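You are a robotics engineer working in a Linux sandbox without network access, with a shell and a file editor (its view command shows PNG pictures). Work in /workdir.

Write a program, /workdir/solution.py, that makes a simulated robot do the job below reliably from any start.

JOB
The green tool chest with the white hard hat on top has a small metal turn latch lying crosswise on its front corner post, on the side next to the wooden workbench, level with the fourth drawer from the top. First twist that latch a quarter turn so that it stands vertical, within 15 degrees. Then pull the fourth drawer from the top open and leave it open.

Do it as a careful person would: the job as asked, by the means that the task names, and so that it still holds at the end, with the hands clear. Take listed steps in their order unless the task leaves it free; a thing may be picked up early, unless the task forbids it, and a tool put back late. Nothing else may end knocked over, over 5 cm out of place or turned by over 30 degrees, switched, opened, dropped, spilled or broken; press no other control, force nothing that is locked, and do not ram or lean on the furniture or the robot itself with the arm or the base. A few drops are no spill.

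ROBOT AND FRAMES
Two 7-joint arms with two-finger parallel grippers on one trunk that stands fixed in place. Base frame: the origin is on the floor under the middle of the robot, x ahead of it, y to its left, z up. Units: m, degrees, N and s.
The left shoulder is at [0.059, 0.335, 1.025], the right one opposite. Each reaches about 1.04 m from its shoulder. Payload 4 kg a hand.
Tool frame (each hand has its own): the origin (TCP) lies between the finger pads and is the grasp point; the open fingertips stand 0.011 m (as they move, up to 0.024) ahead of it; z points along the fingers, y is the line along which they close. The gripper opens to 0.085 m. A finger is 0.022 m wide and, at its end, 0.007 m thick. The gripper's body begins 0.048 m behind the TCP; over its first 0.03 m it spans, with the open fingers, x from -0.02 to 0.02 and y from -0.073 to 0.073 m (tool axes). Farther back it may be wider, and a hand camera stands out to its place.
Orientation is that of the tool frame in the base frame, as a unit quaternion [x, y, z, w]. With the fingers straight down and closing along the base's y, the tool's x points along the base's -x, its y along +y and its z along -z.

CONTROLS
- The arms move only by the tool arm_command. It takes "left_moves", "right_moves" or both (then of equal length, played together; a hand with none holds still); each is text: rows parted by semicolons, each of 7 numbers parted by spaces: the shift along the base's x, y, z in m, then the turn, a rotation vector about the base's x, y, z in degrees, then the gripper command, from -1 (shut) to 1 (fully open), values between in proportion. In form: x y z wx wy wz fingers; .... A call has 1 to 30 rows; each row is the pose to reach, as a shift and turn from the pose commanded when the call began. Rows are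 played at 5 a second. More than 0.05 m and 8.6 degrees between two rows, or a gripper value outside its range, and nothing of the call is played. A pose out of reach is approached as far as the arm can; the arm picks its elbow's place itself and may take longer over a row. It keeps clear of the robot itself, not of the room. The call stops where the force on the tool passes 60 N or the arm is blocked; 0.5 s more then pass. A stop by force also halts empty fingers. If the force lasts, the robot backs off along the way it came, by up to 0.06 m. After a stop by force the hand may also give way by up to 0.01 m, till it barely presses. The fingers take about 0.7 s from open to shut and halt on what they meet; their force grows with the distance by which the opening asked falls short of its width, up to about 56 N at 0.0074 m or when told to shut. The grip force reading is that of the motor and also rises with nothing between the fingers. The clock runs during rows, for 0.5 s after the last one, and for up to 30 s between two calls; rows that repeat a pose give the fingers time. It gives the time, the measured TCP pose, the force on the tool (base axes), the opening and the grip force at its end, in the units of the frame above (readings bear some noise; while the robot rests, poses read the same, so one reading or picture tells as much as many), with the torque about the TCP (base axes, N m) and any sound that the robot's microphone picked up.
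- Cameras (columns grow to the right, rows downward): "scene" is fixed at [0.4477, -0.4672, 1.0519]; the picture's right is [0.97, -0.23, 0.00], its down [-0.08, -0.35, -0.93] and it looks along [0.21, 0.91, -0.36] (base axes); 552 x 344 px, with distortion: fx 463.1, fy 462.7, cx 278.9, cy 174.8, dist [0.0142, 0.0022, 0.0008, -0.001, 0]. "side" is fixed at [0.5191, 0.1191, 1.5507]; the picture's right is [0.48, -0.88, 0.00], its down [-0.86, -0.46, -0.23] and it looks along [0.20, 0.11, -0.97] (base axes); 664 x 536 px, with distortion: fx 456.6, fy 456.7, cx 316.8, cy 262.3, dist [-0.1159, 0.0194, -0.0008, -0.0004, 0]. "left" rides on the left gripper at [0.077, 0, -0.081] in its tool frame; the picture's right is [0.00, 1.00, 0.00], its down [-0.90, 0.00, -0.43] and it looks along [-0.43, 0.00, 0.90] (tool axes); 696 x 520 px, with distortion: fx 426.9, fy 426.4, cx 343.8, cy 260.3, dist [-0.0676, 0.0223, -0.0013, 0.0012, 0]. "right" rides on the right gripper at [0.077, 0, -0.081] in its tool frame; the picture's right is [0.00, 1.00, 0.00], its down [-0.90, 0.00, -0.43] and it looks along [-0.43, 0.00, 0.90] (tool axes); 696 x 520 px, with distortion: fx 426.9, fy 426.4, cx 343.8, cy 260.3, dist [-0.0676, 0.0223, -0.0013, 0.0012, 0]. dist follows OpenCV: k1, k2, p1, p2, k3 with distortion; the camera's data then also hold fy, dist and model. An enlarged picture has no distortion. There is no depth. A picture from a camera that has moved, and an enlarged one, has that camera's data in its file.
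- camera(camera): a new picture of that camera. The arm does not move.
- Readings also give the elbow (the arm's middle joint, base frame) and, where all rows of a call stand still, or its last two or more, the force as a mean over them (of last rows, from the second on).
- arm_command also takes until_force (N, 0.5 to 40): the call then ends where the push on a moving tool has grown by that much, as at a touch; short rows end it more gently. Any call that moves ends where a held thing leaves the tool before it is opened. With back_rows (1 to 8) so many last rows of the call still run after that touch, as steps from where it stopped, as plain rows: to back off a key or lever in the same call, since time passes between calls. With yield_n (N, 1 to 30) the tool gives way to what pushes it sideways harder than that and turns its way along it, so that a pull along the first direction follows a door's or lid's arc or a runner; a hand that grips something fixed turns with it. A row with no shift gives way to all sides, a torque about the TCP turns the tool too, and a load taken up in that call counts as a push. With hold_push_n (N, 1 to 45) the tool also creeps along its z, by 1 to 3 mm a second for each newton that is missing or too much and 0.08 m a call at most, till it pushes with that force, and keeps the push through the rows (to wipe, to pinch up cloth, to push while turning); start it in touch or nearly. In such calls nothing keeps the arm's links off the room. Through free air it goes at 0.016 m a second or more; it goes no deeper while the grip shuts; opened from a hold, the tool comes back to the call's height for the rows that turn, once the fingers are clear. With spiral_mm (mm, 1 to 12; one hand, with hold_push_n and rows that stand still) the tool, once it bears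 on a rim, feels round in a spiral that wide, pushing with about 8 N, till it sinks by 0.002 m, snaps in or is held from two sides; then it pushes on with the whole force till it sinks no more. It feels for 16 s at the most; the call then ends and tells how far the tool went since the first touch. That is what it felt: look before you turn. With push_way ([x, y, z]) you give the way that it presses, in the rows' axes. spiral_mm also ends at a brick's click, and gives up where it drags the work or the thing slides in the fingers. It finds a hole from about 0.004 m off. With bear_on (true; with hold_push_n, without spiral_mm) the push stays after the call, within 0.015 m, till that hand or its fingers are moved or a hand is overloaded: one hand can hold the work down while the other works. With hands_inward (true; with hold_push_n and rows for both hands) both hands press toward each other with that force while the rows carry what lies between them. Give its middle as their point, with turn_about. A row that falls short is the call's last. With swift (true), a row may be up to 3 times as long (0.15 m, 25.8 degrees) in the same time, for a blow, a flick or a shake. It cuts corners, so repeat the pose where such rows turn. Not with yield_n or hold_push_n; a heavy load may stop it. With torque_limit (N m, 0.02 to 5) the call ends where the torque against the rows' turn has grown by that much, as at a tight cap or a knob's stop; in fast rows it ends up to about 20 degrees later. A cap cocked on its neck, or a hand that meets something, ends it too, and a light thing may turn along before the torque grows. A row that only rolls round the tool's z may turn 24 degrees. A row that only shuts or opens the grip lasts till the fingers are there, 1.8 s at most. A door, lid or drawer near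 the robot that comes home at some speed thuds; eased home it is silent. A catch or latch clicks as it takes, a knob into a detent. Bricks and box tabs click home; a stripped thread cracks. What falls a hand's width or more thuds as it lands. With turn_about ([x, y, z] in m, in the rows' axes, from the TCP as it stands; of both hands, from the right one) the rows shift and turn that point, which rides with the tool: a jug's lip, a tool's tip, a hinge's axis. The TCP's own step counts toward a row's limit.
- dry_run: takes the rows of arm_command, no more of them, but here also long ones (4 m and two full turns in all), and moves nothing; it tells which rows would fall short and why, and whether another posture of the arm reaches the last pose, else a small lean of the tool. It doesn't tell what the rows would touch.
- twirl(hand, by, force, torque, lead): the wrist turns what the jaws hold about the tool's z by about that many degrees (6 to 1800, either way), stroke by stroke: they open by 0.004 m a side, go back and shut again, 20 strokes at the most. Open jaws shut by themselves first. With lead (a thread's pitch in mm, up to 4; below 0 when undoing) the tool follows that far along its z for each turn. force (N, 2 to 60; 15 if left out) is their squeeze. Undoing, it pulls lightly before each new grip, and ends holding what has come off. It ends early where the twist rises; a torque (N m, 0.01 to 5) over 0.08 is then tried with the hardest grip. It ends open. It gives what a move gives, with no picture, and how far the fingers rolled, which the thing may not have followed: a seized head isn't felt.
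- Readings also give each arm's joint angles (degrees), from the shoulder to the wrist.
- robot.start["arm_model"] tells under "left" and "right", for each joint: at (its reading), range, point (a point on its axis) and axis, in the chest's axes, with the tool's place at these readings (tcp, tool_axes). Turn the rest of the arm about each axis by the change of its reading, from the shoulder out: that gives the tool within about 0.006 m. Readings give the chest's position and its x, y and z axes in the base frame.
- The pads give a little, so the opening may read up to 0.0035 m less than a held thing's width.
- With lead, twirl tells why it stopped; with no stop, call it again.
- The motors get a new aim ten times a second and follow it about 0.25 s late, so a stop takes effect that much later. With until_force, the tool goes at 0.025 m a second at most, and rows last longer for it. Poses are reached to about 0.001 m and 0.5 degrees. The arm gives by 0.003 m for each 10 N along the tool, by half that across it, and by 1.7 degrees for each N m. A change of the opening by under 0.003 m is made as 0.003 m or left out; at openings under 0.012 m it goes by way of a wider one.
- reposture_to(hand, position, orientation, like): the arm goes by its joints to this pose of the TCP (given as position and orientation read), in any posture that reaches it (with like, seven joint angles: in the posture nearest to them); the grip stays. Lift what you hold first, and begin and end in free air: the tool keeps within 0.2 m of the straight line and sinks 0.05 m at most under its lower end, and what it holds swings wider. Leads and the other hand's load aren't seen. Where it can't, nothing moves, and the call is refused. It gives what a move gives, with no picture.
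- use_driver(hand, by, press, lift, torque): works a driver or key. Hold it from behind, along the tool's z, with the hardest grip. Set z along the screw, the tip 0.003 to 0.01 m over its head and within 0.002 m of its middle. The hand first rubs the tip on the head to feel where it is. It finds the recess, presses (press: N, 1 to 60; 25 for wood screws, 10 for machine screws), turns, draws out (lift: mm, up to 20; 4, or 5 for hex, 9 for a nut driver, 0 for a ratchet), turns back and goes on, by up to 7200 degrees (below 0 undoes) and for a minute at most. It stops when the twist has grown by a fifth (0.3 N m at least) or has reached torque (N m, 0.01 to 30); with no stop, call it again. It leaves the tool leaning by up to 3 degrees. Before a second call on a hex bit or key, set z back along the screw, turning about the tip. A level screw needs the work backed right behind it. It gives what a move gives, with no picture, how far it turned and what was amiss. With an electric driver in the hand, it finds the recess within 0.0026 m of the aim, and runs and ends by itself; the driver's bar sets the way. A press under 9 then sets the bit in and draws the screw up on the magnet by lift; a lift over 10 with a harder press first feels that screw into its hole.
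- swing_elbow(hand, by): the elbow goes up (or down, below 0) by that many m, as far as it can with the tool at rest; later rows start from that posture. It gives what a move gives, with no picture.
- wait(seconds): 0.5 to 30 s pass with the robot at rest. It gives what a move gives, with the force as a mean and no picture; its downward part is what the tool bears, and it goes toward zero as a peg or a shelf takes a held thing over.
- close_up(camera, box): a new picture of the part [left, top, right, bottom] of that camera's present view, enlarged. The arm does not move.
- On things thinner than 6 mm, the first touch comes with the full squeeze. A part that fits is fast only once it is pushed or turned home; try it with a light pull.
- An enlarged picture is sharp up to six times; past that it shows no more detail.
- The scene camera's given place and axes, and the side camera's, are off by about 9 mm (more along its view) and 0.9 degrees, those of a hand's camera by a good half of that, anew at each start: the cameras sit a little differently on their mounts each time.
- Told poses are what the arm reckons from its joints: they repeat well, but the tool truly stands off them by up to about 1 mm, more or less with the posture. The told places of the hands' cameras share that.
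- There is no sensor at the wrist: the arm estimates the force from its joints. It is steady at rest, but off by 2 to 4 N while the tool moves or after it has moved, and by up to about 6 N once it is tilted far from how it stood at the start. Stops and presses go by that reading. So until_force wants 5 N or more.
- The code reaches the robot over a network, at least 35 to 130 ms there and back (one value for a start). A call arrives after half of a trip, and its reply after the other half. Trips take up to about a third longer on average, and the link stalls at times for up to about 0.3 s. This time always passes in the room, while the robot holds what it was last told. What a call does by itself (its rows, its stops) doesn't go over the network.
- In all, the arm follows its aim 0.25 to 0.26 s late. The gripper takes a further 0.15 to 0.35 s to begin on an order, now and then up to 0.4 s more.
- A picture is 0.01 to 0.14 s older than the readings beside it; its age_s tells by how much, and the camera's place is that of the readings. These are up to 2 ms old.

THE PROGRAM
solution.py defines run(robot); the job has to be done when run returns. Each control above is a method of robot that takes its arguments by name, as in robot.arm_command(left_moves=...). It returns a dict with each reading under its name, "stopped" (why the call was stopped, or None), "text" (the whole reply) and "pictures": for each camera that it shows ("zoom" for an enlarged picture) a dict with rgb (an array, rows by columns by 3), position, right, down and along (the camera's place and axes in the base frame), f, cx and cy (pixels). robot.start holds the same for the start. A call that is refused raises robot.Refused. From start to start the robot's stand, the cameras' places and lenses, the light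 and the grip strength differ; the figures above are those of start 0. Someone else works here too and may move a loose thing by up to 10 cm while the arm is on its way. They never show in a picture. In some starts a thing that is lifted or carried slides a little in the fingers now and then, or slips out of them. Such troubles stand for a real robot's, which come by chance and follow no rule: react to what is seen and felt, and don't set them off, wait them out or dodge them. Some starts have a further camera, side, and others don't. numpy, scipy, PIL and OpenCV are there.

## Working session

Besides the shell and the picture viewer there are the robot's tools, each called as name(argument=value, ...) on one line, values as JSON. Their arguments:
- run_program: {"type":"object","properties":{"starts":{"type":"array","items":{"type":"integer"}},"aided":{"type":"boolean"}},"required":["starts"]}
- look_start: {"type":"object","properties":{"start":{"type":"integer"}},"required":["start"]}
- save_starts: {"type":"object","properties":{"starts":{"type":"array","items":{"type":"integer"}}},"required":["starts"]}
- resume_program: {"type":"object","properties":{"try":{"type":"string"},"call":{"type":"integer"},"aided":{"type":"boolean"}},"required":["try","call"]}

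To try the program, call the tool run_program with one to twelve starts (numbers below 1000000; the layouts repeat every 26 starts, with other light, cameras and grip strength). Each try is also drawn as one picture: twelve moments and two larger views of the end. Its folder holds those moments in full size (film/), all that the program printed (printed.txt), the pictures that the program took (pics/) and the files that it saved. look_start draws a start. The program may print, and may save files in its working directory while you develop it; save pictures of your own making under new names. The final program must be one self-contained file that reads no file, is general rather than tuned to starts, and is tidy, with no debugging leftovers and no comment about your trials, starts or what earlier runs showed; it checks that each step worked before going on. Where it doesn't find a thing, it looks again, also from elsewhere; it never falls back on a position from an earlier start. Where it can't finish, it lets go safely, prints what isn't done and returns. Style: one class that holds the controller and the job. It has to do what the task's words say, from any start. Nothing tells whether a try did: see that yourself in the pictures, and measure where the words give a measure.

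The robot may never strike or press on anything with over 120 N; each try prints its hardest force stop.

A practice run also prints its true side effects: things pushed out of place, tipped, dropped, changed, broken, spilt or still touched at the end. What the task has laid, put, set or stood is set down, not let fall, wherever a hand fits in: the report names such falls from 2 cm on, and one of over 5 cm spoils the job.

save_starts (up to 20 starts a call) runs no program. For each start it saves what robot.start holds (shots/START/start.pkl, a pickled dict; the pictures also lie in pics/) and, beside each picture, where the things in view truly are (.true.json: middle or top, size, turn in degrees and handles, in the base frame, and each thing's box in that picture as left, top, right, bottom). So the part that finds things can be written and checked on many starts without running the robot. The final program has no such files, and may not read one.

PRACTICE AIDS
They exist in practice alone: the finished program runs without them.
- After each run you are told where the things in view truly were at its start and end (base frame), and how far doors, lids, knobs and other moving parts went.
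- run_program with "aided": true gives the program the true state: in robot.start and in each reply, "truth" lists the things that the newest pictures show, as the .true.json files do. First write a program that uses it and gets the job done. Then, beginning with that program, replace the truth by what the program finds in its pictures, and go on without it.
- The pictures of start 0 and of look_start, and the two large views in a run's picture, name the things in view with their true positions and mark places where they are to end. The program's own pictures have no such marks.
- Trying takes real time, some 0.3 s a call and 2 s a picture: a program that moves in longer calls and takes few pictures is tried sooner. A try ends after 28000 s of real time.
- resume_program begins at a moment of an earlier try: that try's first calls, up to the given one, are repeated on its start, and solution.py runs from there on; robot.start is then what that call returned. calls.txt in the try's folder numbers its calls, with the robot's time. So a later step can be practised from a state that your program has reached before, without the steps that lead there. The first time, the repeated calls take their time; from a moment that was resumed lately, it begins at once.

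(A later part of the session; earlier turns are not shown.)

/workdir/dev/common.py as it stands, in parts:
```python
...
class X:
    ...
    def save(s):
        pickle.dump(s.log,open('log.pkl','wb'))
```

```bash
cd /workdir && cat solution.py | head -c 29000
```

```text
"""Twists the tool chest's latch upright, then pulls its fourth drawer open.

The chest is found by fitting a dimensioned model of its front to the pictures.
The left hand does the work while the right one is held out of its way.

Chest frame: the origin is on the floor under the chest's left front corner,
x points into the chest, y to its left (toward the workbench) and z up.
"""
from contextlib import suppress

import cv2
import numpy as np
from scipy.ndimage import gaussian_filter1d, map_coordinates
from scipy.optimize import least_squares
from scipy.spatial.transform import Rotation

# The chest and its drawers (m). Each drawer has a bent metal strip as its pull.
CHEST_WIDTH, CHEST_DEPTH = 0.68, 0.50
CHEST_BOTTOM, CHEST_TOP = 0.125, 0.96
PULL_BOTTOMS = np.array([0.9035, 0.810, 0.717, 0.6237, 0.530, 0.325])
PULL_HEIGHT, PULL_DEPTH, PULL_INSET = 0.0232, 0.0355, 0.049
PANEL_THICKNESS = 0.018
FOURTH_PULL_Z = PULL_BOTTOMS[3] + PULL_HEIGHT / 2
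FOURTH_TOP = 0.650

# The latch: a flat plate that turns about a pivot and carries a rib to pinch.
PIVOT = np.array([-0.007, -0.011, 0.585])
PLATE_LENGTH, PLATE_HALF_WIDTH = 0.040, 0.007
RIB_OFFSET, RIB_THICKNESS = 0.008, 0.006

# Around the chest: where the workbench begins, and a height that clears the hard hat.
BENCH_Y, HAT_TOP, CLEAR_HEIGHT = 0.075, 1.11, 1.16

# The robot, and how far a hand camera may sit off its told place (m, rad).
FULL_OPENING = 0.085
TIP_AHEAD = 0.024
TRUNK_ROOM, LOOKOUT_X = 0.16, 0.50
MOUNT_SPREAD = np.array([0.005, 0.005, 0.008, 0.01, 0.01, 0.01])

# The job.
UPRIGHT, LATCH_TOLERANCE = 90.0, 7.0
GRIP_Y = -0.14
FIRST_PULL, ROOM_FROM_ABOVE, FULL_PULL = 0.14, 0.12, 0.36
ATTEMPTS = 3

AHEAD, LEFT, UP = np.eye(3)
RIGHT = -LEFT


def turn(axis, degrees):
    """Rotation matrix about a unit axis."""
    return cv2.Rodrigues(np.radians(degrees) * np.asarray(axis, float))[0]


def rotation_vector(matrix):
    return Rotation.from_matrix(matrix).as_rotvec()


def tool_axes(camera_side, pitch=0.0):
    """Tool axes in the chest frame: fingers toward the chest, then pitched down."""
    return turn(LEFT, pitch) @ np.c_[camera_side, np.cross(AHEAD, camera_side), AHEAD]


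def latch_direction(angle):
    """The way that the latch points: 0 degrees is crosswise, 90 straight down."""
    return turn(AHEAD, angle) @ RIGHT


def box_distance(points, low, high):
    return np.linalg.norm(points - np.clip(points, low, high), axis=1)


def colour_cast(picture):
    """The light's tint in a hand camera's picture, read off the open gripper's grey knuckles."""
    x, y = np.mgrid[0.56:0.68:20j, 0.44:0.54:20j].reshape(2, -1)
    pixels = np.c_[np.r_[-x, x], np.r_[y, y]] * picture["f"] + [picture["cx"], picture["cy"]]
    rgb = cv2.GaussianBlur(picture["rgb"].astype(np.float32), (0, 0), 2.0)
    grey = np.array([sample(rgb[..., channel], pixels) for channel in range(3)]) + 1
    return np.clip(np.median(grey / grey[1], axis=1), 0.7, 1.4)


def make_view(picture, cast):
    """A picture's camera data, with maps of how green and how bright it is."""
    balanced = np.minimum(picture["rgb"] / cast, 255 / cast.max())
    rgb = cv2.GaussianBlur(balanced, (0, 0), 1.0)
    red, green, blue = np.moveaxis(np.log(rgb + 8), 2, 0)
    return {
        "paint": np.clip(np.minimum(green - red, 2 * (green - blue)) / 0.3, -1, 1),
        "green": rgb[..., 1] - rgb[..., 0],
        "bright": red,
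        "lens": np.array([[picture["f"], 0, picture["cx"]],
                          [0, picture.get("fy", picture["f"]), picture["cy"]], [0, 0, 1]]),
        "dist": np.array(picture.get("dist", np.zeros(5)), float),
        "position": np.array(picture["position"]),
        "axes": np.transpose([picture["right"], picture["down"], picture["along"]]),
    }


def sample(image, pixels):
    return map_coordinates(image, [pixels[..., 1], pixels[..., 0]], order=1, mode="nearest")


def project(view, points, chest, mount):
    """Pixels of chest points in a hand camera's view, and which of them lie above the fingers."""
    base = points @ turn(UP, np.degrees(chest[3])).T + chest[:3]
    local = ((base - view["position"]) @ view["axes"] - mount[:3]) @ cv2.Rodrigues(mount[3:])[0]
    x, y = (local[:, :2] / np.maximum(local[:, 2:], 0.01)).T
    square = x * x + y * y
    k1, k2, p1, p2, k3 = view["dist"]
    scale = 1 + square * (k1 + square * (k2 + square * k3))
    bent = np.c_[x * scale + 2 * p1 * x * y + p2 * (square + 2 * x * x),
                 y * scale + 2 * p2 * x * y + p1 * (square + 2 * y * y)]
    pixels = bent * view["lens"].diagonal()[:2] + view["lens"][:2, 2]
    inside = np.all((pixels > 4) & (pixels < np.array(view["paint"].shape[::-1]) - 5), axis=1)
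    return pixels, inside & (local[:, 2] > 0.03) & (square < 1.5) & (y < 0.08)


def sight_lines(views, spacing):
    """A spread of the views' rays: their origins, their directions and how green they are."""
    origins, directions, paint = [], [], []
    for view in views:
        height, width = view["paint"].shape
        count = height * width // spacing ** 2
        pixels = np.random.default_rng(0).integers(0, [width, height], (count, 2))
        flat = cv2.undistortPoints(pixels.astype(float)[:, None], view["lens"], view["dist"])[:, 0]
        origins.append(np.tile(view["position"], (count, 1)))
        directions.append(np.c_[flat, np.ones(count)] @ view["axes"].T)
        paint.append(view["paint"][pixels[:, 1], pixels[:, 0]])
    return np.concatenate(origins), np.concatenate(directions), np.concatenate(paint)


def trace(origins, directions, depth):
    """Follows rays, given in the chest's axes, to a chest whose front stands at x = depth.

    For its painted front, its sides and its pulls in turn, returns which rays can meet that part,
    and between which two places y its left corner has to lie for each of them to do so.
    """
    x_times = (np.array([[depth], [depth + CHEST_DEPTH]]) - origins[:, 0]) / directions[:, 0]
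    z_times = (np.array([[CHEST_BOTTOM], [CHEST_TOP]]) - origins[:, 2]) / directions[:, 2]
    enter = np.maximum(np.maximum(x_times.min(axis=0), z_times.min(axis=0)), 0)
    leave = np.minimum(x_times.max(axis=0), z_times.max(axis=0))
    side = np.flatnonzero(enter < leave)
    front = side[enter[side] == x_times[0, side]]
    y_in, y_out = origins[:, 1] + enter * directions[:, 1], origins[:, 1] + leave * directions[:, 1]
    far_side = CHEST_WIDTH * (y_out > y_in)

    on_front = origins[front] + enter[front, None] * directions[front]
    before = on_front - PULL_DEPTH * directions[front] / directions[front, :1]
    lowest = np.minimum(before[:, 2:], on_front[:, 2:])
    on_pull = np.any((before[:, 2:] > PULL_BOTTOMS) & (lowest < PULL_BOTTOMS + PULL_HEIGHT), axis=1)
    y_pull = before[on_pull, 1]
    return ((front, y_in[front], y_in[front] + CHEST_WIDTH),
            (side, (np.minimum(y_in, y_out) + far_side)[side], (np.maximum(y_in, y_out) + far_side)[side]),
            (front[on_pull], y_pull + PULL_INSET, y_pull + CHEST_WIDTH - PULL_INSET))


def best_pose(rays, yaws, depths):
    """The chest pose (x, y, z, yaw) that best explains where the rays meet green paint and metal.

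    Grey counts only a little against paint, since the robot may stand in the way.
    """
    origins, directions, paint = rays
    for_paint = np.interp(paint, [-1, -0.3, 0.35, 0.8], [-1, -0.1, -0.1, 0.7])
    for_pull = 0.3 - 0.7 * np.abs(paint) - for_paint
    places = np.arange(-2, 2, 0.002)
    best_score, best = -np.inf, None
    for yaw in yaws:
        axes = turn(UP, np.degrees(yaw))
        turned = origins @ axes, directions @ axes
        for depth in depths:
            steps = np.zeros(len(places))
            for (hits, low, high), votes in zip(trace(*turned, depth), (for_paint, for_paint, for_pull)):
                cells = np.clip((np.r_[low, high] - places[0]) / 0.002, 0, len(places) - 1).astype(int)
                steps += np.bincount(cells, np.r_[votes[hits], -votes[hits]], len(places))
            scores = np.cumsum(steps)
            if scores.max() > best_score:
                best_score, best = scores.max(), np.r_[axes @ [depth, places[scores.argmax()], 0], yaw]
    return best


def shows_front(rays, pose):
    """Whether a chest at this pose has paint between its pulls, none on them and little beside it."""
    origins, directions, paint = rays
    axes = turn(UP, np.degrees(pose[3]))
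    depth, corner, _ = pose[:3] @ axes
    front, sides, pulls = (hits[(low < corner) & (corner < high)]
                           for hits, low, high in trace(origins @ axes, directions @ axes, depth))
    green = paint > 0.5
    panels = np.setdiff1d(front, pulls)
    return (len(panels) > 1000 and len(pulls) > 400
            and green[panels].mean() - green[pulls].mean() > 0.25
            and green[front].sum() + green[sides].sum() > 0.8 * green.sum())


def model_edges(eye):
    """The rims of the green paint that show from a place: start, end, way to the paint, samples."""
    front, end = -PULL_DEPTH, -PULL_INSET
    for bottom in PULL_BOTTOMS:
        top = bottom + PULL_HEIGHT
        yield [front, end, bottom + 0.004], [front, end, top - 0.004], LEFT, 8
        yield [front, end - 0.005, bottom], [front, -CHEST_WIDTH / 2, bottom], -UP, 30
        if eye[2] < top:
            yield [front, end - 0.005, top], [front, -CHEST_WIDTH / 2, top], UP, 30
    if eye[1] < 0:
        yield [0, 0, PIVOT[2] - 0.3], [0, 0, PIVOT[2] + 0.3], RIGHT, 40


class ChestJob:
    def __init__(self, robot):
        self.robot = robot
        self.state = robot.start
        self.opening = {"left": FULL_OPENING, "right": FULL_OPENING}
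        self.casts = {hand: colour_cast(robot.start["pictures"][hand]) for hand in self.opening}
        self.chest = None            # x, y, z and yaw of the chest frame
        self.mount = np.zeros(6)     # how the left camera sits off its told place
        self.drawer_out = 0.0        # how far the fourth drawer stands out
        self.way_out = None          # opening and distance that free the fingers from a part
        self.todo = ["twist the latch upright", "pull the fourth drawer open"]

    # ---------------------------------------------------------------- frames

    def chest_axes(self):
        return turn(UP, np.degrees(self.chest[3]))

    def to_base(self, points):
        return np.asarray(points) @ self.chest_axes().T + self.chest[:3]

    def to_chest(self, points):
        return (np.asarray(points) - self.chest[:3]) @ self.chest_axes()

    def pose(self, hand="left"):
        return (np.array(self.state[hand + "_position"]),
                Rotation.from_quat(self.state[hand + "_orientation"]).as_matrix())

    def joints(self, hand="left"):
        return np.array(self.state[hand + "_joint angles"], float)

    def place(self):
        """The left TCP in the chest frame."""
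        return self.to_chest(self.pose()[0])

    # ------------------------------------------------------------ kinematics

    def forward(self, joints, hand="left"):
        """TCP, tool axes, and each joint's point and axis, in the base frame."""
        start = self.robot.start
        model = start["arm_model"][hand]
        rotation, shift = np.array(start["chest axes"]).T, np.array(start["chest position"])
        points, axes = [], []
        for point, axis, change in zip(np.array(model["point"]), model["axis"], joints - model["at"]):
            points.append(rotation @ point + shift)
            axes.append(rotation @ axis)
            rotation = rotation @ turn(axis, change)
            shift = points[-1] - rotation @ point
        return (rotation @ model["tcp"] + shift, rotation @ np.transpose(model["tool_axes"]),
                np.array(points), np.array(axes))

    def inverse(self, position, rotation, swivel):
        """Left joint angles for a pose, with joint 3 at swivel and the wrist not flipped."""
        joints = self.joints()
        joints[2] = swivel
        free = [0, 1, 3, 4, 5, 6]
        for _ in range(80):
            tcp, tool, points, axes = self.forward(joints)
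            error = np.r_[position - tcp, 0.3 * rotation_vector(rotation @ tool.T)]
            if np.linalg.norm(error) < 1e-4:
                low, high = np.transpose(self.robot.start["arm_model"]["left"]["range"])
                return joints if np.all((joints > low + 2) & (joints < high - 2)) else None
            jacobian = np.r_[np.cross(axes, tcp - points).T, 0.3 * axes.T][:, free]
            step = np.degrees(jacobian.T @ np.linalg.solve(jacobian @ jacobian.T + 1e-4 * np.eye(6), error))
            joints[free] += step * min(1.0, 15 / np.abs(step).max())
            if abs(joints[4]) > 100:
                joints[4:] = joints[4] + 180, -joints[5], joints[6] + 180
            joints = (joints + 180) % 360 - 180
        return None

    def spheres(self, joints, hand="left"):
        """Centres and radii of balls that cover an arm, its cameras and its open fingers."""
        tcp, tool, points, _ = self.forward(joints, hand)
        on_tool = np.array([[0, 0, -0.24], [0, 0, -0.17], [0, 0, -0.10], [0.06, 0, -0.17],
                            [0.085, 0, -0.085], [0, 0.05, -0.04], [0, -0.05, -0.04], [0, 0, 0]])
        centres = np.r_[np.linspace(points[1], points[3], 6)[2:],
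                        np.linspace(points[3], points[5], 5)[1:], tcp + on_tool @ tool.T]
        radii = [0.06, 0.06, 0.075, 0.08] + [0.06] * 4 + [0.05, 0.05, 0.05, 0.04] + [0.03] * 4
        return centres, np.array(radii)

    def clearances(self, joints, other_arm):
        """Gap from each ball of the left arm to the chest, the bench side and the robot."""
        centres, radii = self.spheres(joints)
        local = self.to_chest(centres)
        other_centres, other_radii = other_arm
        distances = [
            box_distance(local, [-PULL_DEPTH, -CHEST_WIDTH, 0], [CHEST_DEPTH, 0, HAT_TOP]),
            box_distance(local, [-PULL_DEPTH - self.drawer_out, -CHEST_WIDTH, FOURTH_TOP - 0.1],
                         [0, 0, FOURTH_TOP]),
            box_distance(local, [-3, BENCH_Y, 0], [1, 1, 0.93]),
            box_distance(centres, [-0.15, -0.47, 0.69], [0.17, 0.47, 0.74]),
            (np.linalg.norm(centres[:, None] - other_centres, axis=2) - other_radii).min(axis=1),
        ]
        return np.min(distances, axis=0) - radii

    # --------------------------------------------------------------- control

    def play(self, steps, hand="left", **options):
        """Plays rows of (shift, turn) at the present opening; returns why it stopped."""
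        fingers = 2 * self.opening[hand] / FULL_OPENING - 1
        rows = "; ".join(" ".join(f"{value:.5f}" for value in (*step, fingers)) for step in steps)
        self.state = self.robot.arm_command(**{hand + "_moves": rows}, **options)
        return self.state["stopped"]

    def shift(self, by, spin=(0.0, 0.0, 0.0), hand="left", speed=0.18, turn_rate=40, **options):
        """A straight move by a shift (m) and a turn (degrees), both in the base's axes."""
        seconds = max(np.linalg.norm(by) / speed, np.linalg.norm(spin) / turn_rate)
        count = int(np.clip(np.ceil(5 * seconds), 1, 30))
        return self.play(np.outer(np.arange(1, count + 1) / count, np.r_[by, spin]), hand, **options)

    def move(self, position, rotation, **options):
        """A straight move of the left hand to a pose in the base frame."""
        here, tool = self.pose()
        return self.shift(position - here, np.degrees(rotation_vector(rotation @ tool.T)), **options)

    def glide(self, point, axes=None, **options):
        """A straight move of the left hand to a pose in the chest frame."""
        rotation = self.pose()[1] if axes is None else self.chest_axes() @ axes
        return self.move(self.to_base(point), rotation, **options)

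    def travel(self, point, axes):
        """Takes the left arm to a pose in the chest frame, in its roomiest posture."""
        position, rotation = self.to_base(point), self.chest_axes() @ axes
        here, other_arm = self.joints(), self.spheres(self.joints("right"), "right")
        choices = []
        for swivel in range(0, 51, 5):
            joints = self.inverse(position, rotation, swivel)
            if joints is None:
                continue
            gaps = np.array([self.clearances(q, other_arm) for q in np.linspace(here, joints, 13)[1:]])
            if gaps.min() > 0:
                crowding = (np.maximum(0.12 - gaps, 0) ** 2).sum(axis=1)
                choices.append((crowding.mean() + crowding[-1] + 4e-5 * swivel, joints.tolist()))
        if not choices:
            raise RuntimeError("the left arm has no clear way to its next pose")
        self.reposture(position, rotation, np.array(min(choices)[1]))
        if np.linalg.norm(self.pose()[0] - position) > 0.01:
            raise RuntimeError("the left arm did not reach its pose")

    def reposture(self, position, rotation, joints, splits=2):
        """Goes by the joints to a pose in the base frame, in two legs if the whole way is refused."""
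        try:
            self.state = self.robot.reposture_to(
                hand="left", position=position.tolist(),
                orientation=Rotation.from_matrix(rotation).as_quat().tolist(), like=joints.tolist())
        except self.robot.Refused:
            if not splits:
                raise
            halfway = (self.joints() + joints) / 2
            self.reposture(*self.forward(halfway)[:2], halfway, splits - 1)
            self.reposture(position, rotation, joints, splits - 1)
        self.expect_free(self.state["stopped"])

    def fingers(self, opening):
        """Drives the left fingers to an opening; returns the width that they reach."""
        self.opening["left"] = opening
        self.play(np.zeros((3, 6)))
        return self.state["left_width"]

    @staticmethod
    def expect_free(stopped):
        if stopped:
            raise RuntimeError(f"a move through free air was {stopped}")

    # ------------------------------------------------------------ perception

    def look(self):
        return make_view(self.robot.camera(camera="left")["pictures"]["left"], self.casts["left"])

    def find_chest(self):
        """Searches all views for the chest's front; the left hand looks round if they lack it."""
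        room_cast = (self.casts["left"] + self.casts["right"]) / 2
        views = [make_view(picture, self.casts.get(name, room_cast))
                 for name, picture in self.robot.start["pictures"].items()]
        if self.search_room(views):
            return
        position, rotation = self.pose()
        lookout = np.maximum(position, [LOOKOUT_X, position[1], CLEAR_HEIGHT])
        self.expect_free(self.shift(UP * (lookout - position) / 3))
        for heading in (0, -30, 30):
            self.expect_free(self.move(lookout, turn(UP, heading) @ turn(LEFT, -10) @ rotation))
            views.append(self.look())
            if self.search_room(views):
                return
        raise RuntimeError("the tool chest was not found")

    def search_room(self, views):
        """Tries the chest at every heading and distance; tells whether its front shows."""
        yaws, depths = np.radians(np.arange(-120, 121, 3)), np.arange(0.3, 1.4, 0.02)
        self.chest = best_pose(sight_lines(views, 14), yaws, depths)
        return self.search_near(views)

    def search_near(self, views):
        """Tries the chest near where it is thought to be; tells whether its front shows."""
        yaws = self.chest[3] + np.radians(np.arange(-4, 4.1, 0.5))
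        depths = self.chest[:3] @ self.chest_axes()[:, 0] + np.arange(-0.05, 0.05, 0.004)
        rays = sight_lines(views, 6)
        pose = best_pose(rays, yaws, depths)
        if not shows_front(rays, pose):
            return False
        self.chest = pose
        return True

    def match_edges(self, view, reach):
        """Seeks the model's edges within reach pixels of where they should show.

        Returns rows of chest point, pixel and edge normal, and how many points were sought.
        """
        rows, sought = [np.empty((0, 7))], 0
        offsets = np.arange(-reach - 3, reach + 3.1, 0.25)
        for start, end, to_paint, count in model_edges(self.to_chest(view["position"])):
            points = np.linspace(start, end, count)
            pixels, seen = project(view, points, self.chest, self.mount)
            if not seen.any():
                continue
            points, pixels = points[seen], pixels[seen]
            along, inward = (project(view, points + 0.002 * way, self.chest, self.mount)[0] - pixels
                             for way in (np.subtract(end, start), to_paint))
            normals = along[:, ::-1] * [1, -1] / np.linalg.norm(along, axis=1, keepdims=True)
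            normals *= np.sign((normals * inward).sum(axis=1, keepdims=True))
            profiles = sample(view["green"], pixels[:, None] + normals[:, None] * offsets[:, None])
            rises = 4 * gaussian_filter1d(profiles, 4, axis=1, order=1)[:, 12:-12]
            found = offsets[12:-12][rises.argmax(axis=1)]
            good = (rises.max(axis=1) > 1.5) & (np.abs(found) < reach)
            rows.append(np.c_[points, pixels + normals * found[:, None], normals][good])
            sought += len(points)
        return np.concatenate(rows), sought

    def refine(self, views):
        """Fits the chest's pose and the camera's mount to the edges; tells whether all views agree."""
        def misses(fit):
            return [((project(view, rows[:, :3], fit[:4], fit[4:])[0] - rows[:, 3:5]) * rows[:, 5:]).sum(axis=1)
                    for view, (rows, _) in zip(views, matches)]

        def costs(fit):
            edges = reach / 6 * np.arcsinh(4 / reach * np.concatenate(misses(fit)))
            off_floor = fit[2] / 0.0005
            return np.r_[edges, off_floor, (fit[:4] - chest) / 0.1, fit[4:] / MOUNT_SPREAD]

        chest, mount = self.chest, self.mount
        for reach in (32, 16, 8, 4, 3):
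            matches = [self.match_edges(view, reach) for view in views]
            best = least_squares(costs, np.r_[self.chest, self.mount], x_scale=0.01).x
            self.chest, self.mount = best[:4], best[4:]
        agreed = all(np.sum(np.abs(miss) < 2) >= max(sought / 2, 15)
                     for miss, (_, sought) in zip(misses(best), matches))
        if not agreed:
            self.chest, self.mount = chest, mount
        return agreed

    def mean_at(self, view, channel, points):
        """The mean of a view's map over chest points, or NaN if most of them are out of sight."""
        pixels, seen = project(view, points, self.chest, self.mount)
        return sample(view[channel], pixels[seen]).mean() if seen.mean() > 0.5 else np.nan

    def latch_angle(self, view):
        """The angle at which the plate's outline parts metal from paint best, or None."""
        def paint_beside(along, margin):
            across = np.cross(AHEAD, along)
            middle = np.outer(np.linspace(0.018, PLATE_LENGTH - 0.003, 8), along)
            side = (PLATE_HALF_WIDTH + margin) * across
            tip = (PLATE_LENGTH + margin) * along + np.outer([-0.004, 0, 0.004], across)
            return self.mean_at(view, "paint", PIVOT + np.r_[middle + side, middle - side, tip])

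        angles = np.arange(-20.0, 111.0)
        contrasts = np.nan_to_num([paint_beside(along, 0.0015) - paint_beside(along, -0.0015)
                                   for along in map(latch_direction, angles)])
        if contrasts.max() < 0.4:
            return None
        return np.median(angles[contrasts > 0.8 * contrasts.max()])

    def drawer_extension(self, view):
        """How far the fourth drawer stands out in a view from above, or None.

        An open drawer shows a dark tray, the green top of its front and the bright pull in a row.
        """
        def band(channel, out, start, end):
            grid = np.mgrid[start - out:end - out:8j, GRIP_Y - 0.06:GRIP_Y + 0.03:8j].reshape(2, -1).T
            return self.mean_at(view, channel, np.c_[grid, np.full(len(grid), FOURTH_TOP)])

        pull, panel, tray = (-0.033, -0.006), (0.0, 0.010), (0.016, 0.040)
        outs = np.arange(0.04, FULL_PULL + 0.03, 0.001)
        contrasts = np.nan_to_num([[band("paint", out, *panel) - band("paint", out, *pull),
                                    band("paint", out, *panel) - band("paint", out, *tray),
                                    band("bright", out, *pull) - band("bright", out, *tray)] for out in outs])
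        scores = contrasts.sum(axis=1) * (contrasts.min(axis=1) > 0.4)
        return np.median(outs[scores > 0.9 * scores.max()]) if scores.any() else None

    # --------------------------------------------------------------- the job

    def park_right_hand(self):
        """Takes the right hand up to its own side, unless it already stands clear of the chest's front."""
        position = self.pose("right")[0]
        if self.to_chest(position)[0] > -PULL_DEPTH:
            return
        shoulder = self.forward(self.joints("right"), "right")[2][1]
        park = shoulder + [0.27, -0.03, 0.03]
        park -= self.chest_axes()[:, 0] * max(self.to_chest(park)[0] + 0.2, 0)
        bearings = [np.degrees(np.arctan2(*(p - shoulder)[1::-1])) for p in (position, park)]
        self.expect_free(self.shift(park - position, UP * (bearings[1] - bearings[0]), hand="right"))

    def bring_left_hand(self):
        """Brings the left hand before the chest, over any furniture, and turns its camera to it."""
        ready = [-0.28, -0.18, 0.92]
        x, y, z = self.place()
        if x > -0.1 or y > BENCH_Y:
            z = max(z, CLEAR_HEIGHT)
            self.expect_free(self.glide([x, y, z]))
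        if z > CHEST_TOP:
            self.expect_free(self.glide([*ready[:2], z]))
        self.expect_free(self.glide(ready))
        self.travel(ready, tool_axes(UP, 90))

    def survey(self, back):
        """Looks at the latch's corner from three sides; returns the latch's angle, or None."""
        self.travel([-0.22 - back, -0.13, 0.74 + back], tool_axes(UP, 30))
        views = [self.look()]
        if not (self.search_near(views) and self.refine(views)):
            return None
        self.travel([-0.12 - back, -0.04, PIVOT[2]], tool_axes(UP))
        views.append(self.look())
        self.travel(PIVOT + RIB_OFFSET * RIGHT - (0.105 + back) * AHEAD, tool_axes(RIGHT))
        views.append(self.look())
        return self.latch_angle(views[-1]) if self.refine(views) else None

    def take(self, grip, axes, width, way_out):
        """Eases the open fingers round a part and shuts them; tells whether they hold it."""
        self.way_out = way_out
        if self.glide(grip, axes, speed=0.05, until_force=10):
            self.shift(-0.005 * self.pose()[1][:, 2])
        return abs(self.fingers(0.0) - width) < 0.003 + width / 10

    def let_go(self):
        """Opens the fingers and draws the hand straight back."""
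        opening, distance = self.way_out
        self.fingers(opening)
        self.way_out = None
        self.expect_free(self.shift(-distance * self.pose()[1][:, 2], speed=0.1))

    def twist_latch(self, angle):
        """Pinches the rib where it stands and rolls the wrist about the latch's pivot."""
        along = latch_direction(angle)
        grip = PIVOT + RIB_OFFSET * along - (0.004 + TIP_AHEAD) * AHEAD
        self.opening["left"] = 0.03
        self.expect_free(self.glide(grip - 0.04 * AHEAD, tool_axes(along)))
        if self.take(grip, tool_axes(along), RIB_THICKNESS, way_out=(0.025, 0.075)):
            self.shift(np.zeros(3), (UPRIGHT + 1.5 - angle) * self.chest_axes()[:, 0], turn_rate=30,
                       torque_limit=2.0, turn_about=(self.to_base(PIVOT) - self.pose()[0]).tolist())
        self.let_go()

    def stand_latch_upright(self):
        """Twists the latch until it is seen to stand upright; returns its angle."""
        for attempt in range(ATTEMPTS):
            angle = self.survey(back=0.02 * attempt)
            if angle is not None and abs(angle - UPRIGHT) > LATCH_TOLERANCE:
                self.twist_latch(angle)
                angle = self.latch_angle(self.look())
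            if angle is not None and abs(angle - UPRIGHT) <= LATCH_TOLERANCE:
                return angle
        raise RuntimeError("the latch was not seen to stand upright")

    def pull_to(self, goal):
        """Draws the held drawer out along its runners; tells whether the grip lasted."""
        before, width = self.place()[0], self.state["left_width"]
        self.shift((self.drawer_out - goal) * self.chest_axes()[:, 0], speed=0.06)
        held = abs(self.state["left_width"] - width) < 0.004
        if held:
            self.drawer_out += before - self.place()[0]
        return held

    def pull_from_front(self):
        """Pinches the pull from the front and draws the drawer part way out."""
        grip = np.array([-0.008 - TIP_AHEAD, GRIP_Y, FOURTH_PULL_Z])
        self.travel(grip - 0.07 * AHEAD, tool_axes(RIGHT))
       
```

```bash
cd /workdir && cat runs/023_start260016/calls.txt | head -12; ls runs/023_start390020; python3 -c "
from PIL import Image
d='runs/023_start390020/pics/'
names=['000_scene','000_side','000_left','000_right','004_left','006_left','020_left','029_left','053_left']
W,H=520,390
im=Image.new('RGB',(W*3,H*3))
for i,n in enumerate(names):
    p=Image.open(d+n+'.png').convert('RGB'); p.thumbnail((W,H)); im.paste(p,((i%3)*W,(i//3)*H))
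im.save('dev/check_390020.png')
"; tail -c 3500 solution.py
```

```text
1 5.3 s arm_command
2 6.8 s arm_command
3 14.1 s reposture_to
4 21.6 s reposture_to
5 21.6 s camera
6 25.1 s reposture_to
7 25.1 s camera
8 30.2 s reposture_to
9 30.2 s camera
10 31.9 s arm_command
11 34.1 s arm_command
12 35.8 s arm_command
calls.txt
film
film.png
pics
printed.txt
solution.py
xes()[:, 0], speed=0.06)
        held = abs(self.state["left_width"] - width) < 0.004
        if held:
            self.drawer_out += before - self.place()[0]
        return held

    def pull_from_front(self):
        """Pinches the pull from the front and draws the drawer part way out."""
        grip = np.array([-0.008 - TIP_AHEAD, GRIP_Y, FOURTH_PULL_Z])
        self.travel(grip - 0.07 * AHEAD, tool_axes(RIGHT))
        self.fingers(0.05)
        for _ in range(ATTEMPTS):
            held = self.take(grip, tool_axes(RIGHT), PULL_HEIGHT, way_out=(0.05, 0.04))
            if held:
                self.drawer_out = grip[0] - self.place()[0]
                held = self.pull_to(FIRST_PULL)
            self.let_go()
            if held:
                return
        raise RuntimeError("the drawer's pull could not be held")

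    def rise_above_drawer(self):
        """Takes the hand up from the pull until it points down at the drawer's front."""
        above = np.array([-FIRST_PULL - 0.01, GRIP_Y, FOURTH_TOP + 0.12])
        self.expect_free(self.glide(above - 0.07 * AHEAD, tool_axes(RIGHT, 45)))
        self.travel(above + [-0.04, 0, 0.08], tool_axes(RIGHT, 90))
        self.expect_free(self.glide(above))

    def pull_from_above(self, goal):
        """Straddles the drawer's front and its pull from above and draws the drawer out."""
        thickness = PANEL_THICKNESS + PULL_DEPTH
        grip = np.array([thickness / 2 - PULL_DEPTH - self.drawer_out, GRIP_Y, FOURTH_PULL_Z])
        self.opening["left"] = 0.078
        self.expect_free(self.glide(grip + 0.06 * UP, tool_axes(RIGHT, 90)))
        if self.take(grip, tool_axes(RIGHT, 90), thickness, way_out=(0.078, 0.13)):
            self.pull_to(goal)
        self.let_go()

    def measure_drawer(self):
        """Looks how far the drawer stands out; if it shows from neither place, the hand's travel counts."""
        extension = self.drawer_extension(self.look())
        if extension is None:
            self.expect_free(self.glide(self.place() + [-0.02, 0.03, 0.05]))
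            extension = self.drawer_extension(self.look())
        if extension is not None:
            self.drawer_out = extension

    def open_drawer(self):
        """Starts the drawer from the front and finishes from above, where the arm has more room."""
        goal = min(FULL_PULL, -self.to_chest(np.zeros(3))[0] - PULL_DEPTH - TRUNK_ROOM)
        self.pull_from_front()
        self.rise_above_drawer()
        self.measure_drawer()
        for _ in range(ATTEMPTS):
            if self.drawer_out < ROOM_FROM_ABOVE:
                break
            self.pull_from_above(goal)
            self.measure_drawer()
            if self.drawer_out > goal - 0.025:
                return
        raise RuntimeError(f"the drawer came out by only {self.drawer_out:.2f} m")

    def work(self):
        self.find_chest()
        self.park_right_hand()
        self.bring_left_hand()
        angle = self.stand_latch_upright()
        self.todo.pop(0)
        self.open_drawer()
        print(f"Done: the latch is turned {angle:.0f} degrees, the drawer is {self.drawer_out:.2f} m out.")

    def run(self):
        try:
            self.work()
        except (RuntimeError, self.robot.Refused) as trouble:
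            print(f"Not done: {', '.join(self.todo)} ({trouble}).")
            if self.way_out:
                with suppress(RuntimeError, self.robot.Refused):
                    self.let_go()


def run(robot):
    ChestJob(robot).run()
```

View /workdir/dev/check_390020.png

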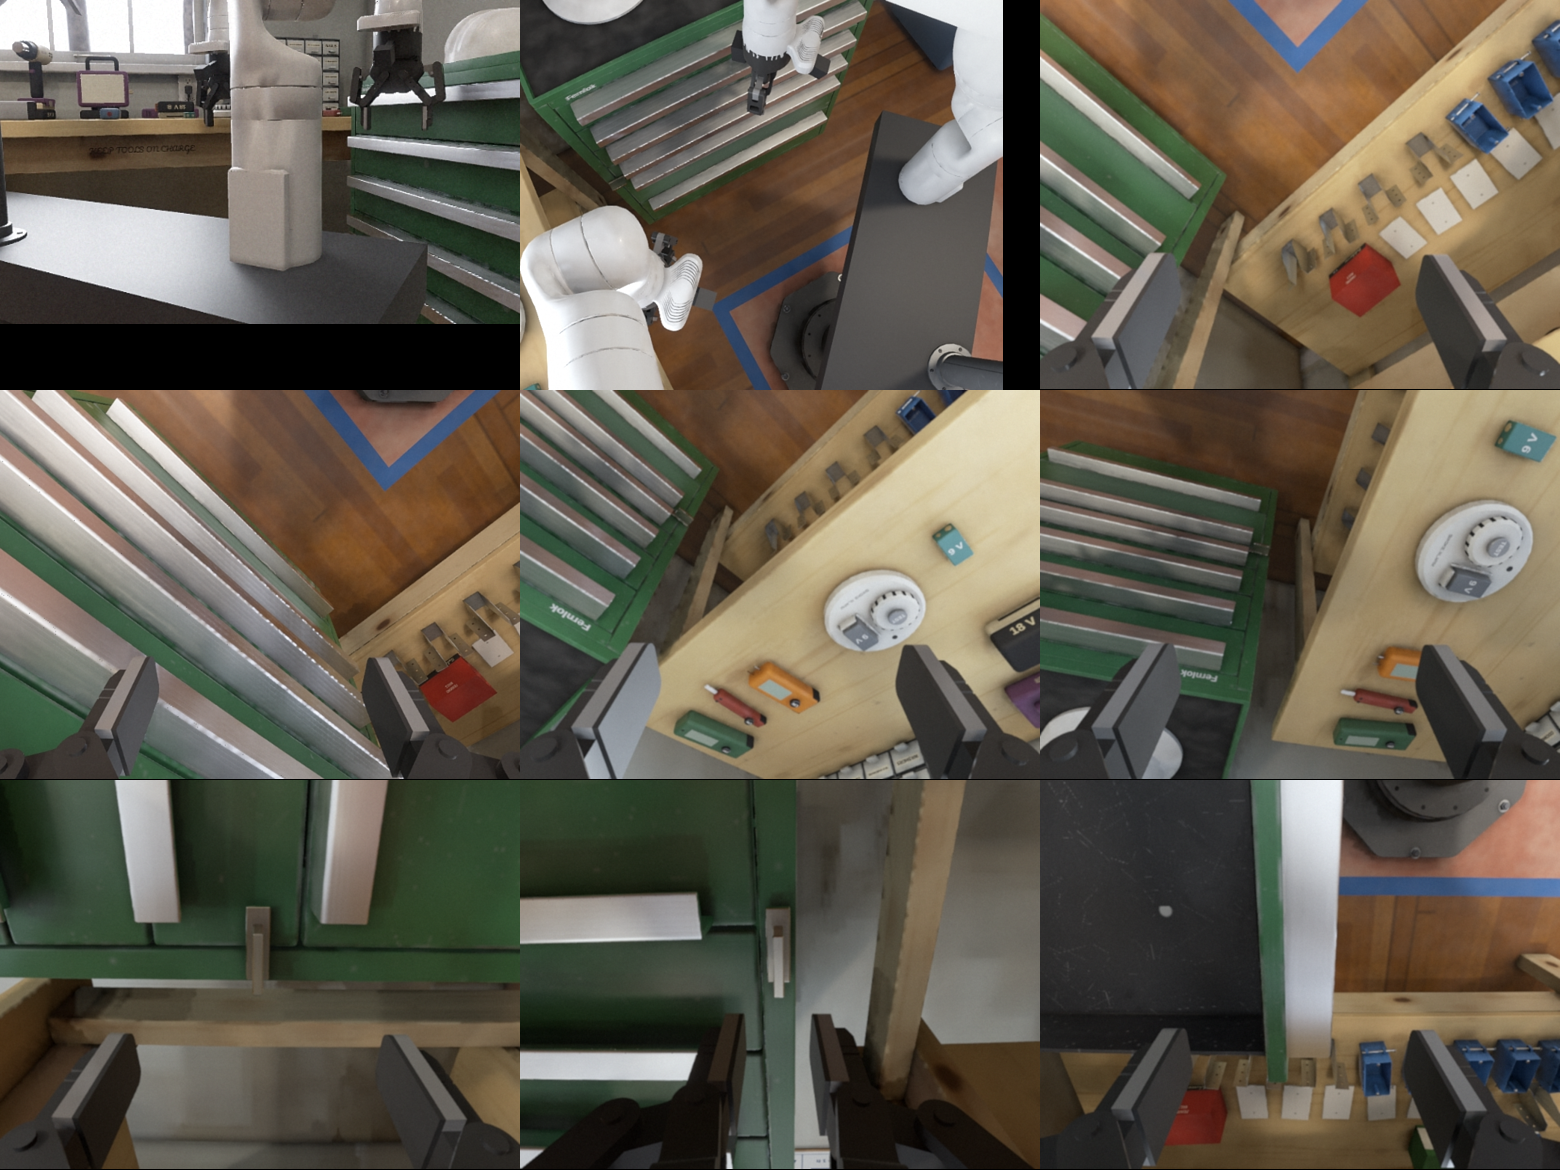

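```bash
cd /workdir && ls runs | sed 's/.*start//' | sort -n | uniq | tr '\n' ' '; echo; ls shots | sort -n | tr '\n' ' '
```

```text
0 1 2 3 4 5 6 7 8 9 11 12 14 16 22 104 106 109 131 138 152 308 310 412 421 438 1040 1042 1043 1045 1051 1052 1053 1054 1058 1061 1062 1063 26005 52012 78022 130008 260016 390020 520025 650010 910019 
0 1 2 3 4 5 6 7 8 9 10 11 12 13 14 15 16 17 18 19 20 21 22 23 24 25 26 27 28 29 30 31 32 33 34 35 36 37 38 39 40 41 42 43 44 45 54 57 60 64 66 68 70 72 74 75 76 77 80 83 86 90 92 94 96 152 260 261 262 263 264 265 266 267 268 269 270 271 272 273 274 275 276 277 278 279 280 281 282 283 284 285 286 287 288 289 290 291 292 293 294 298 300 302 304 306 308 309 310 311 314 317 320 324 334 343 350 360 369 376 386 395 402 412 421 428 438 447 454 464 473 480 490 499 506 516 525 532 542 551 558 568 577 584 594 603 700001 700002 700003 700004 700005 700006 700007 700008 700009 700010 700011 700012 700013 700014 700015 700016 700017 700018 700019 700020 
```

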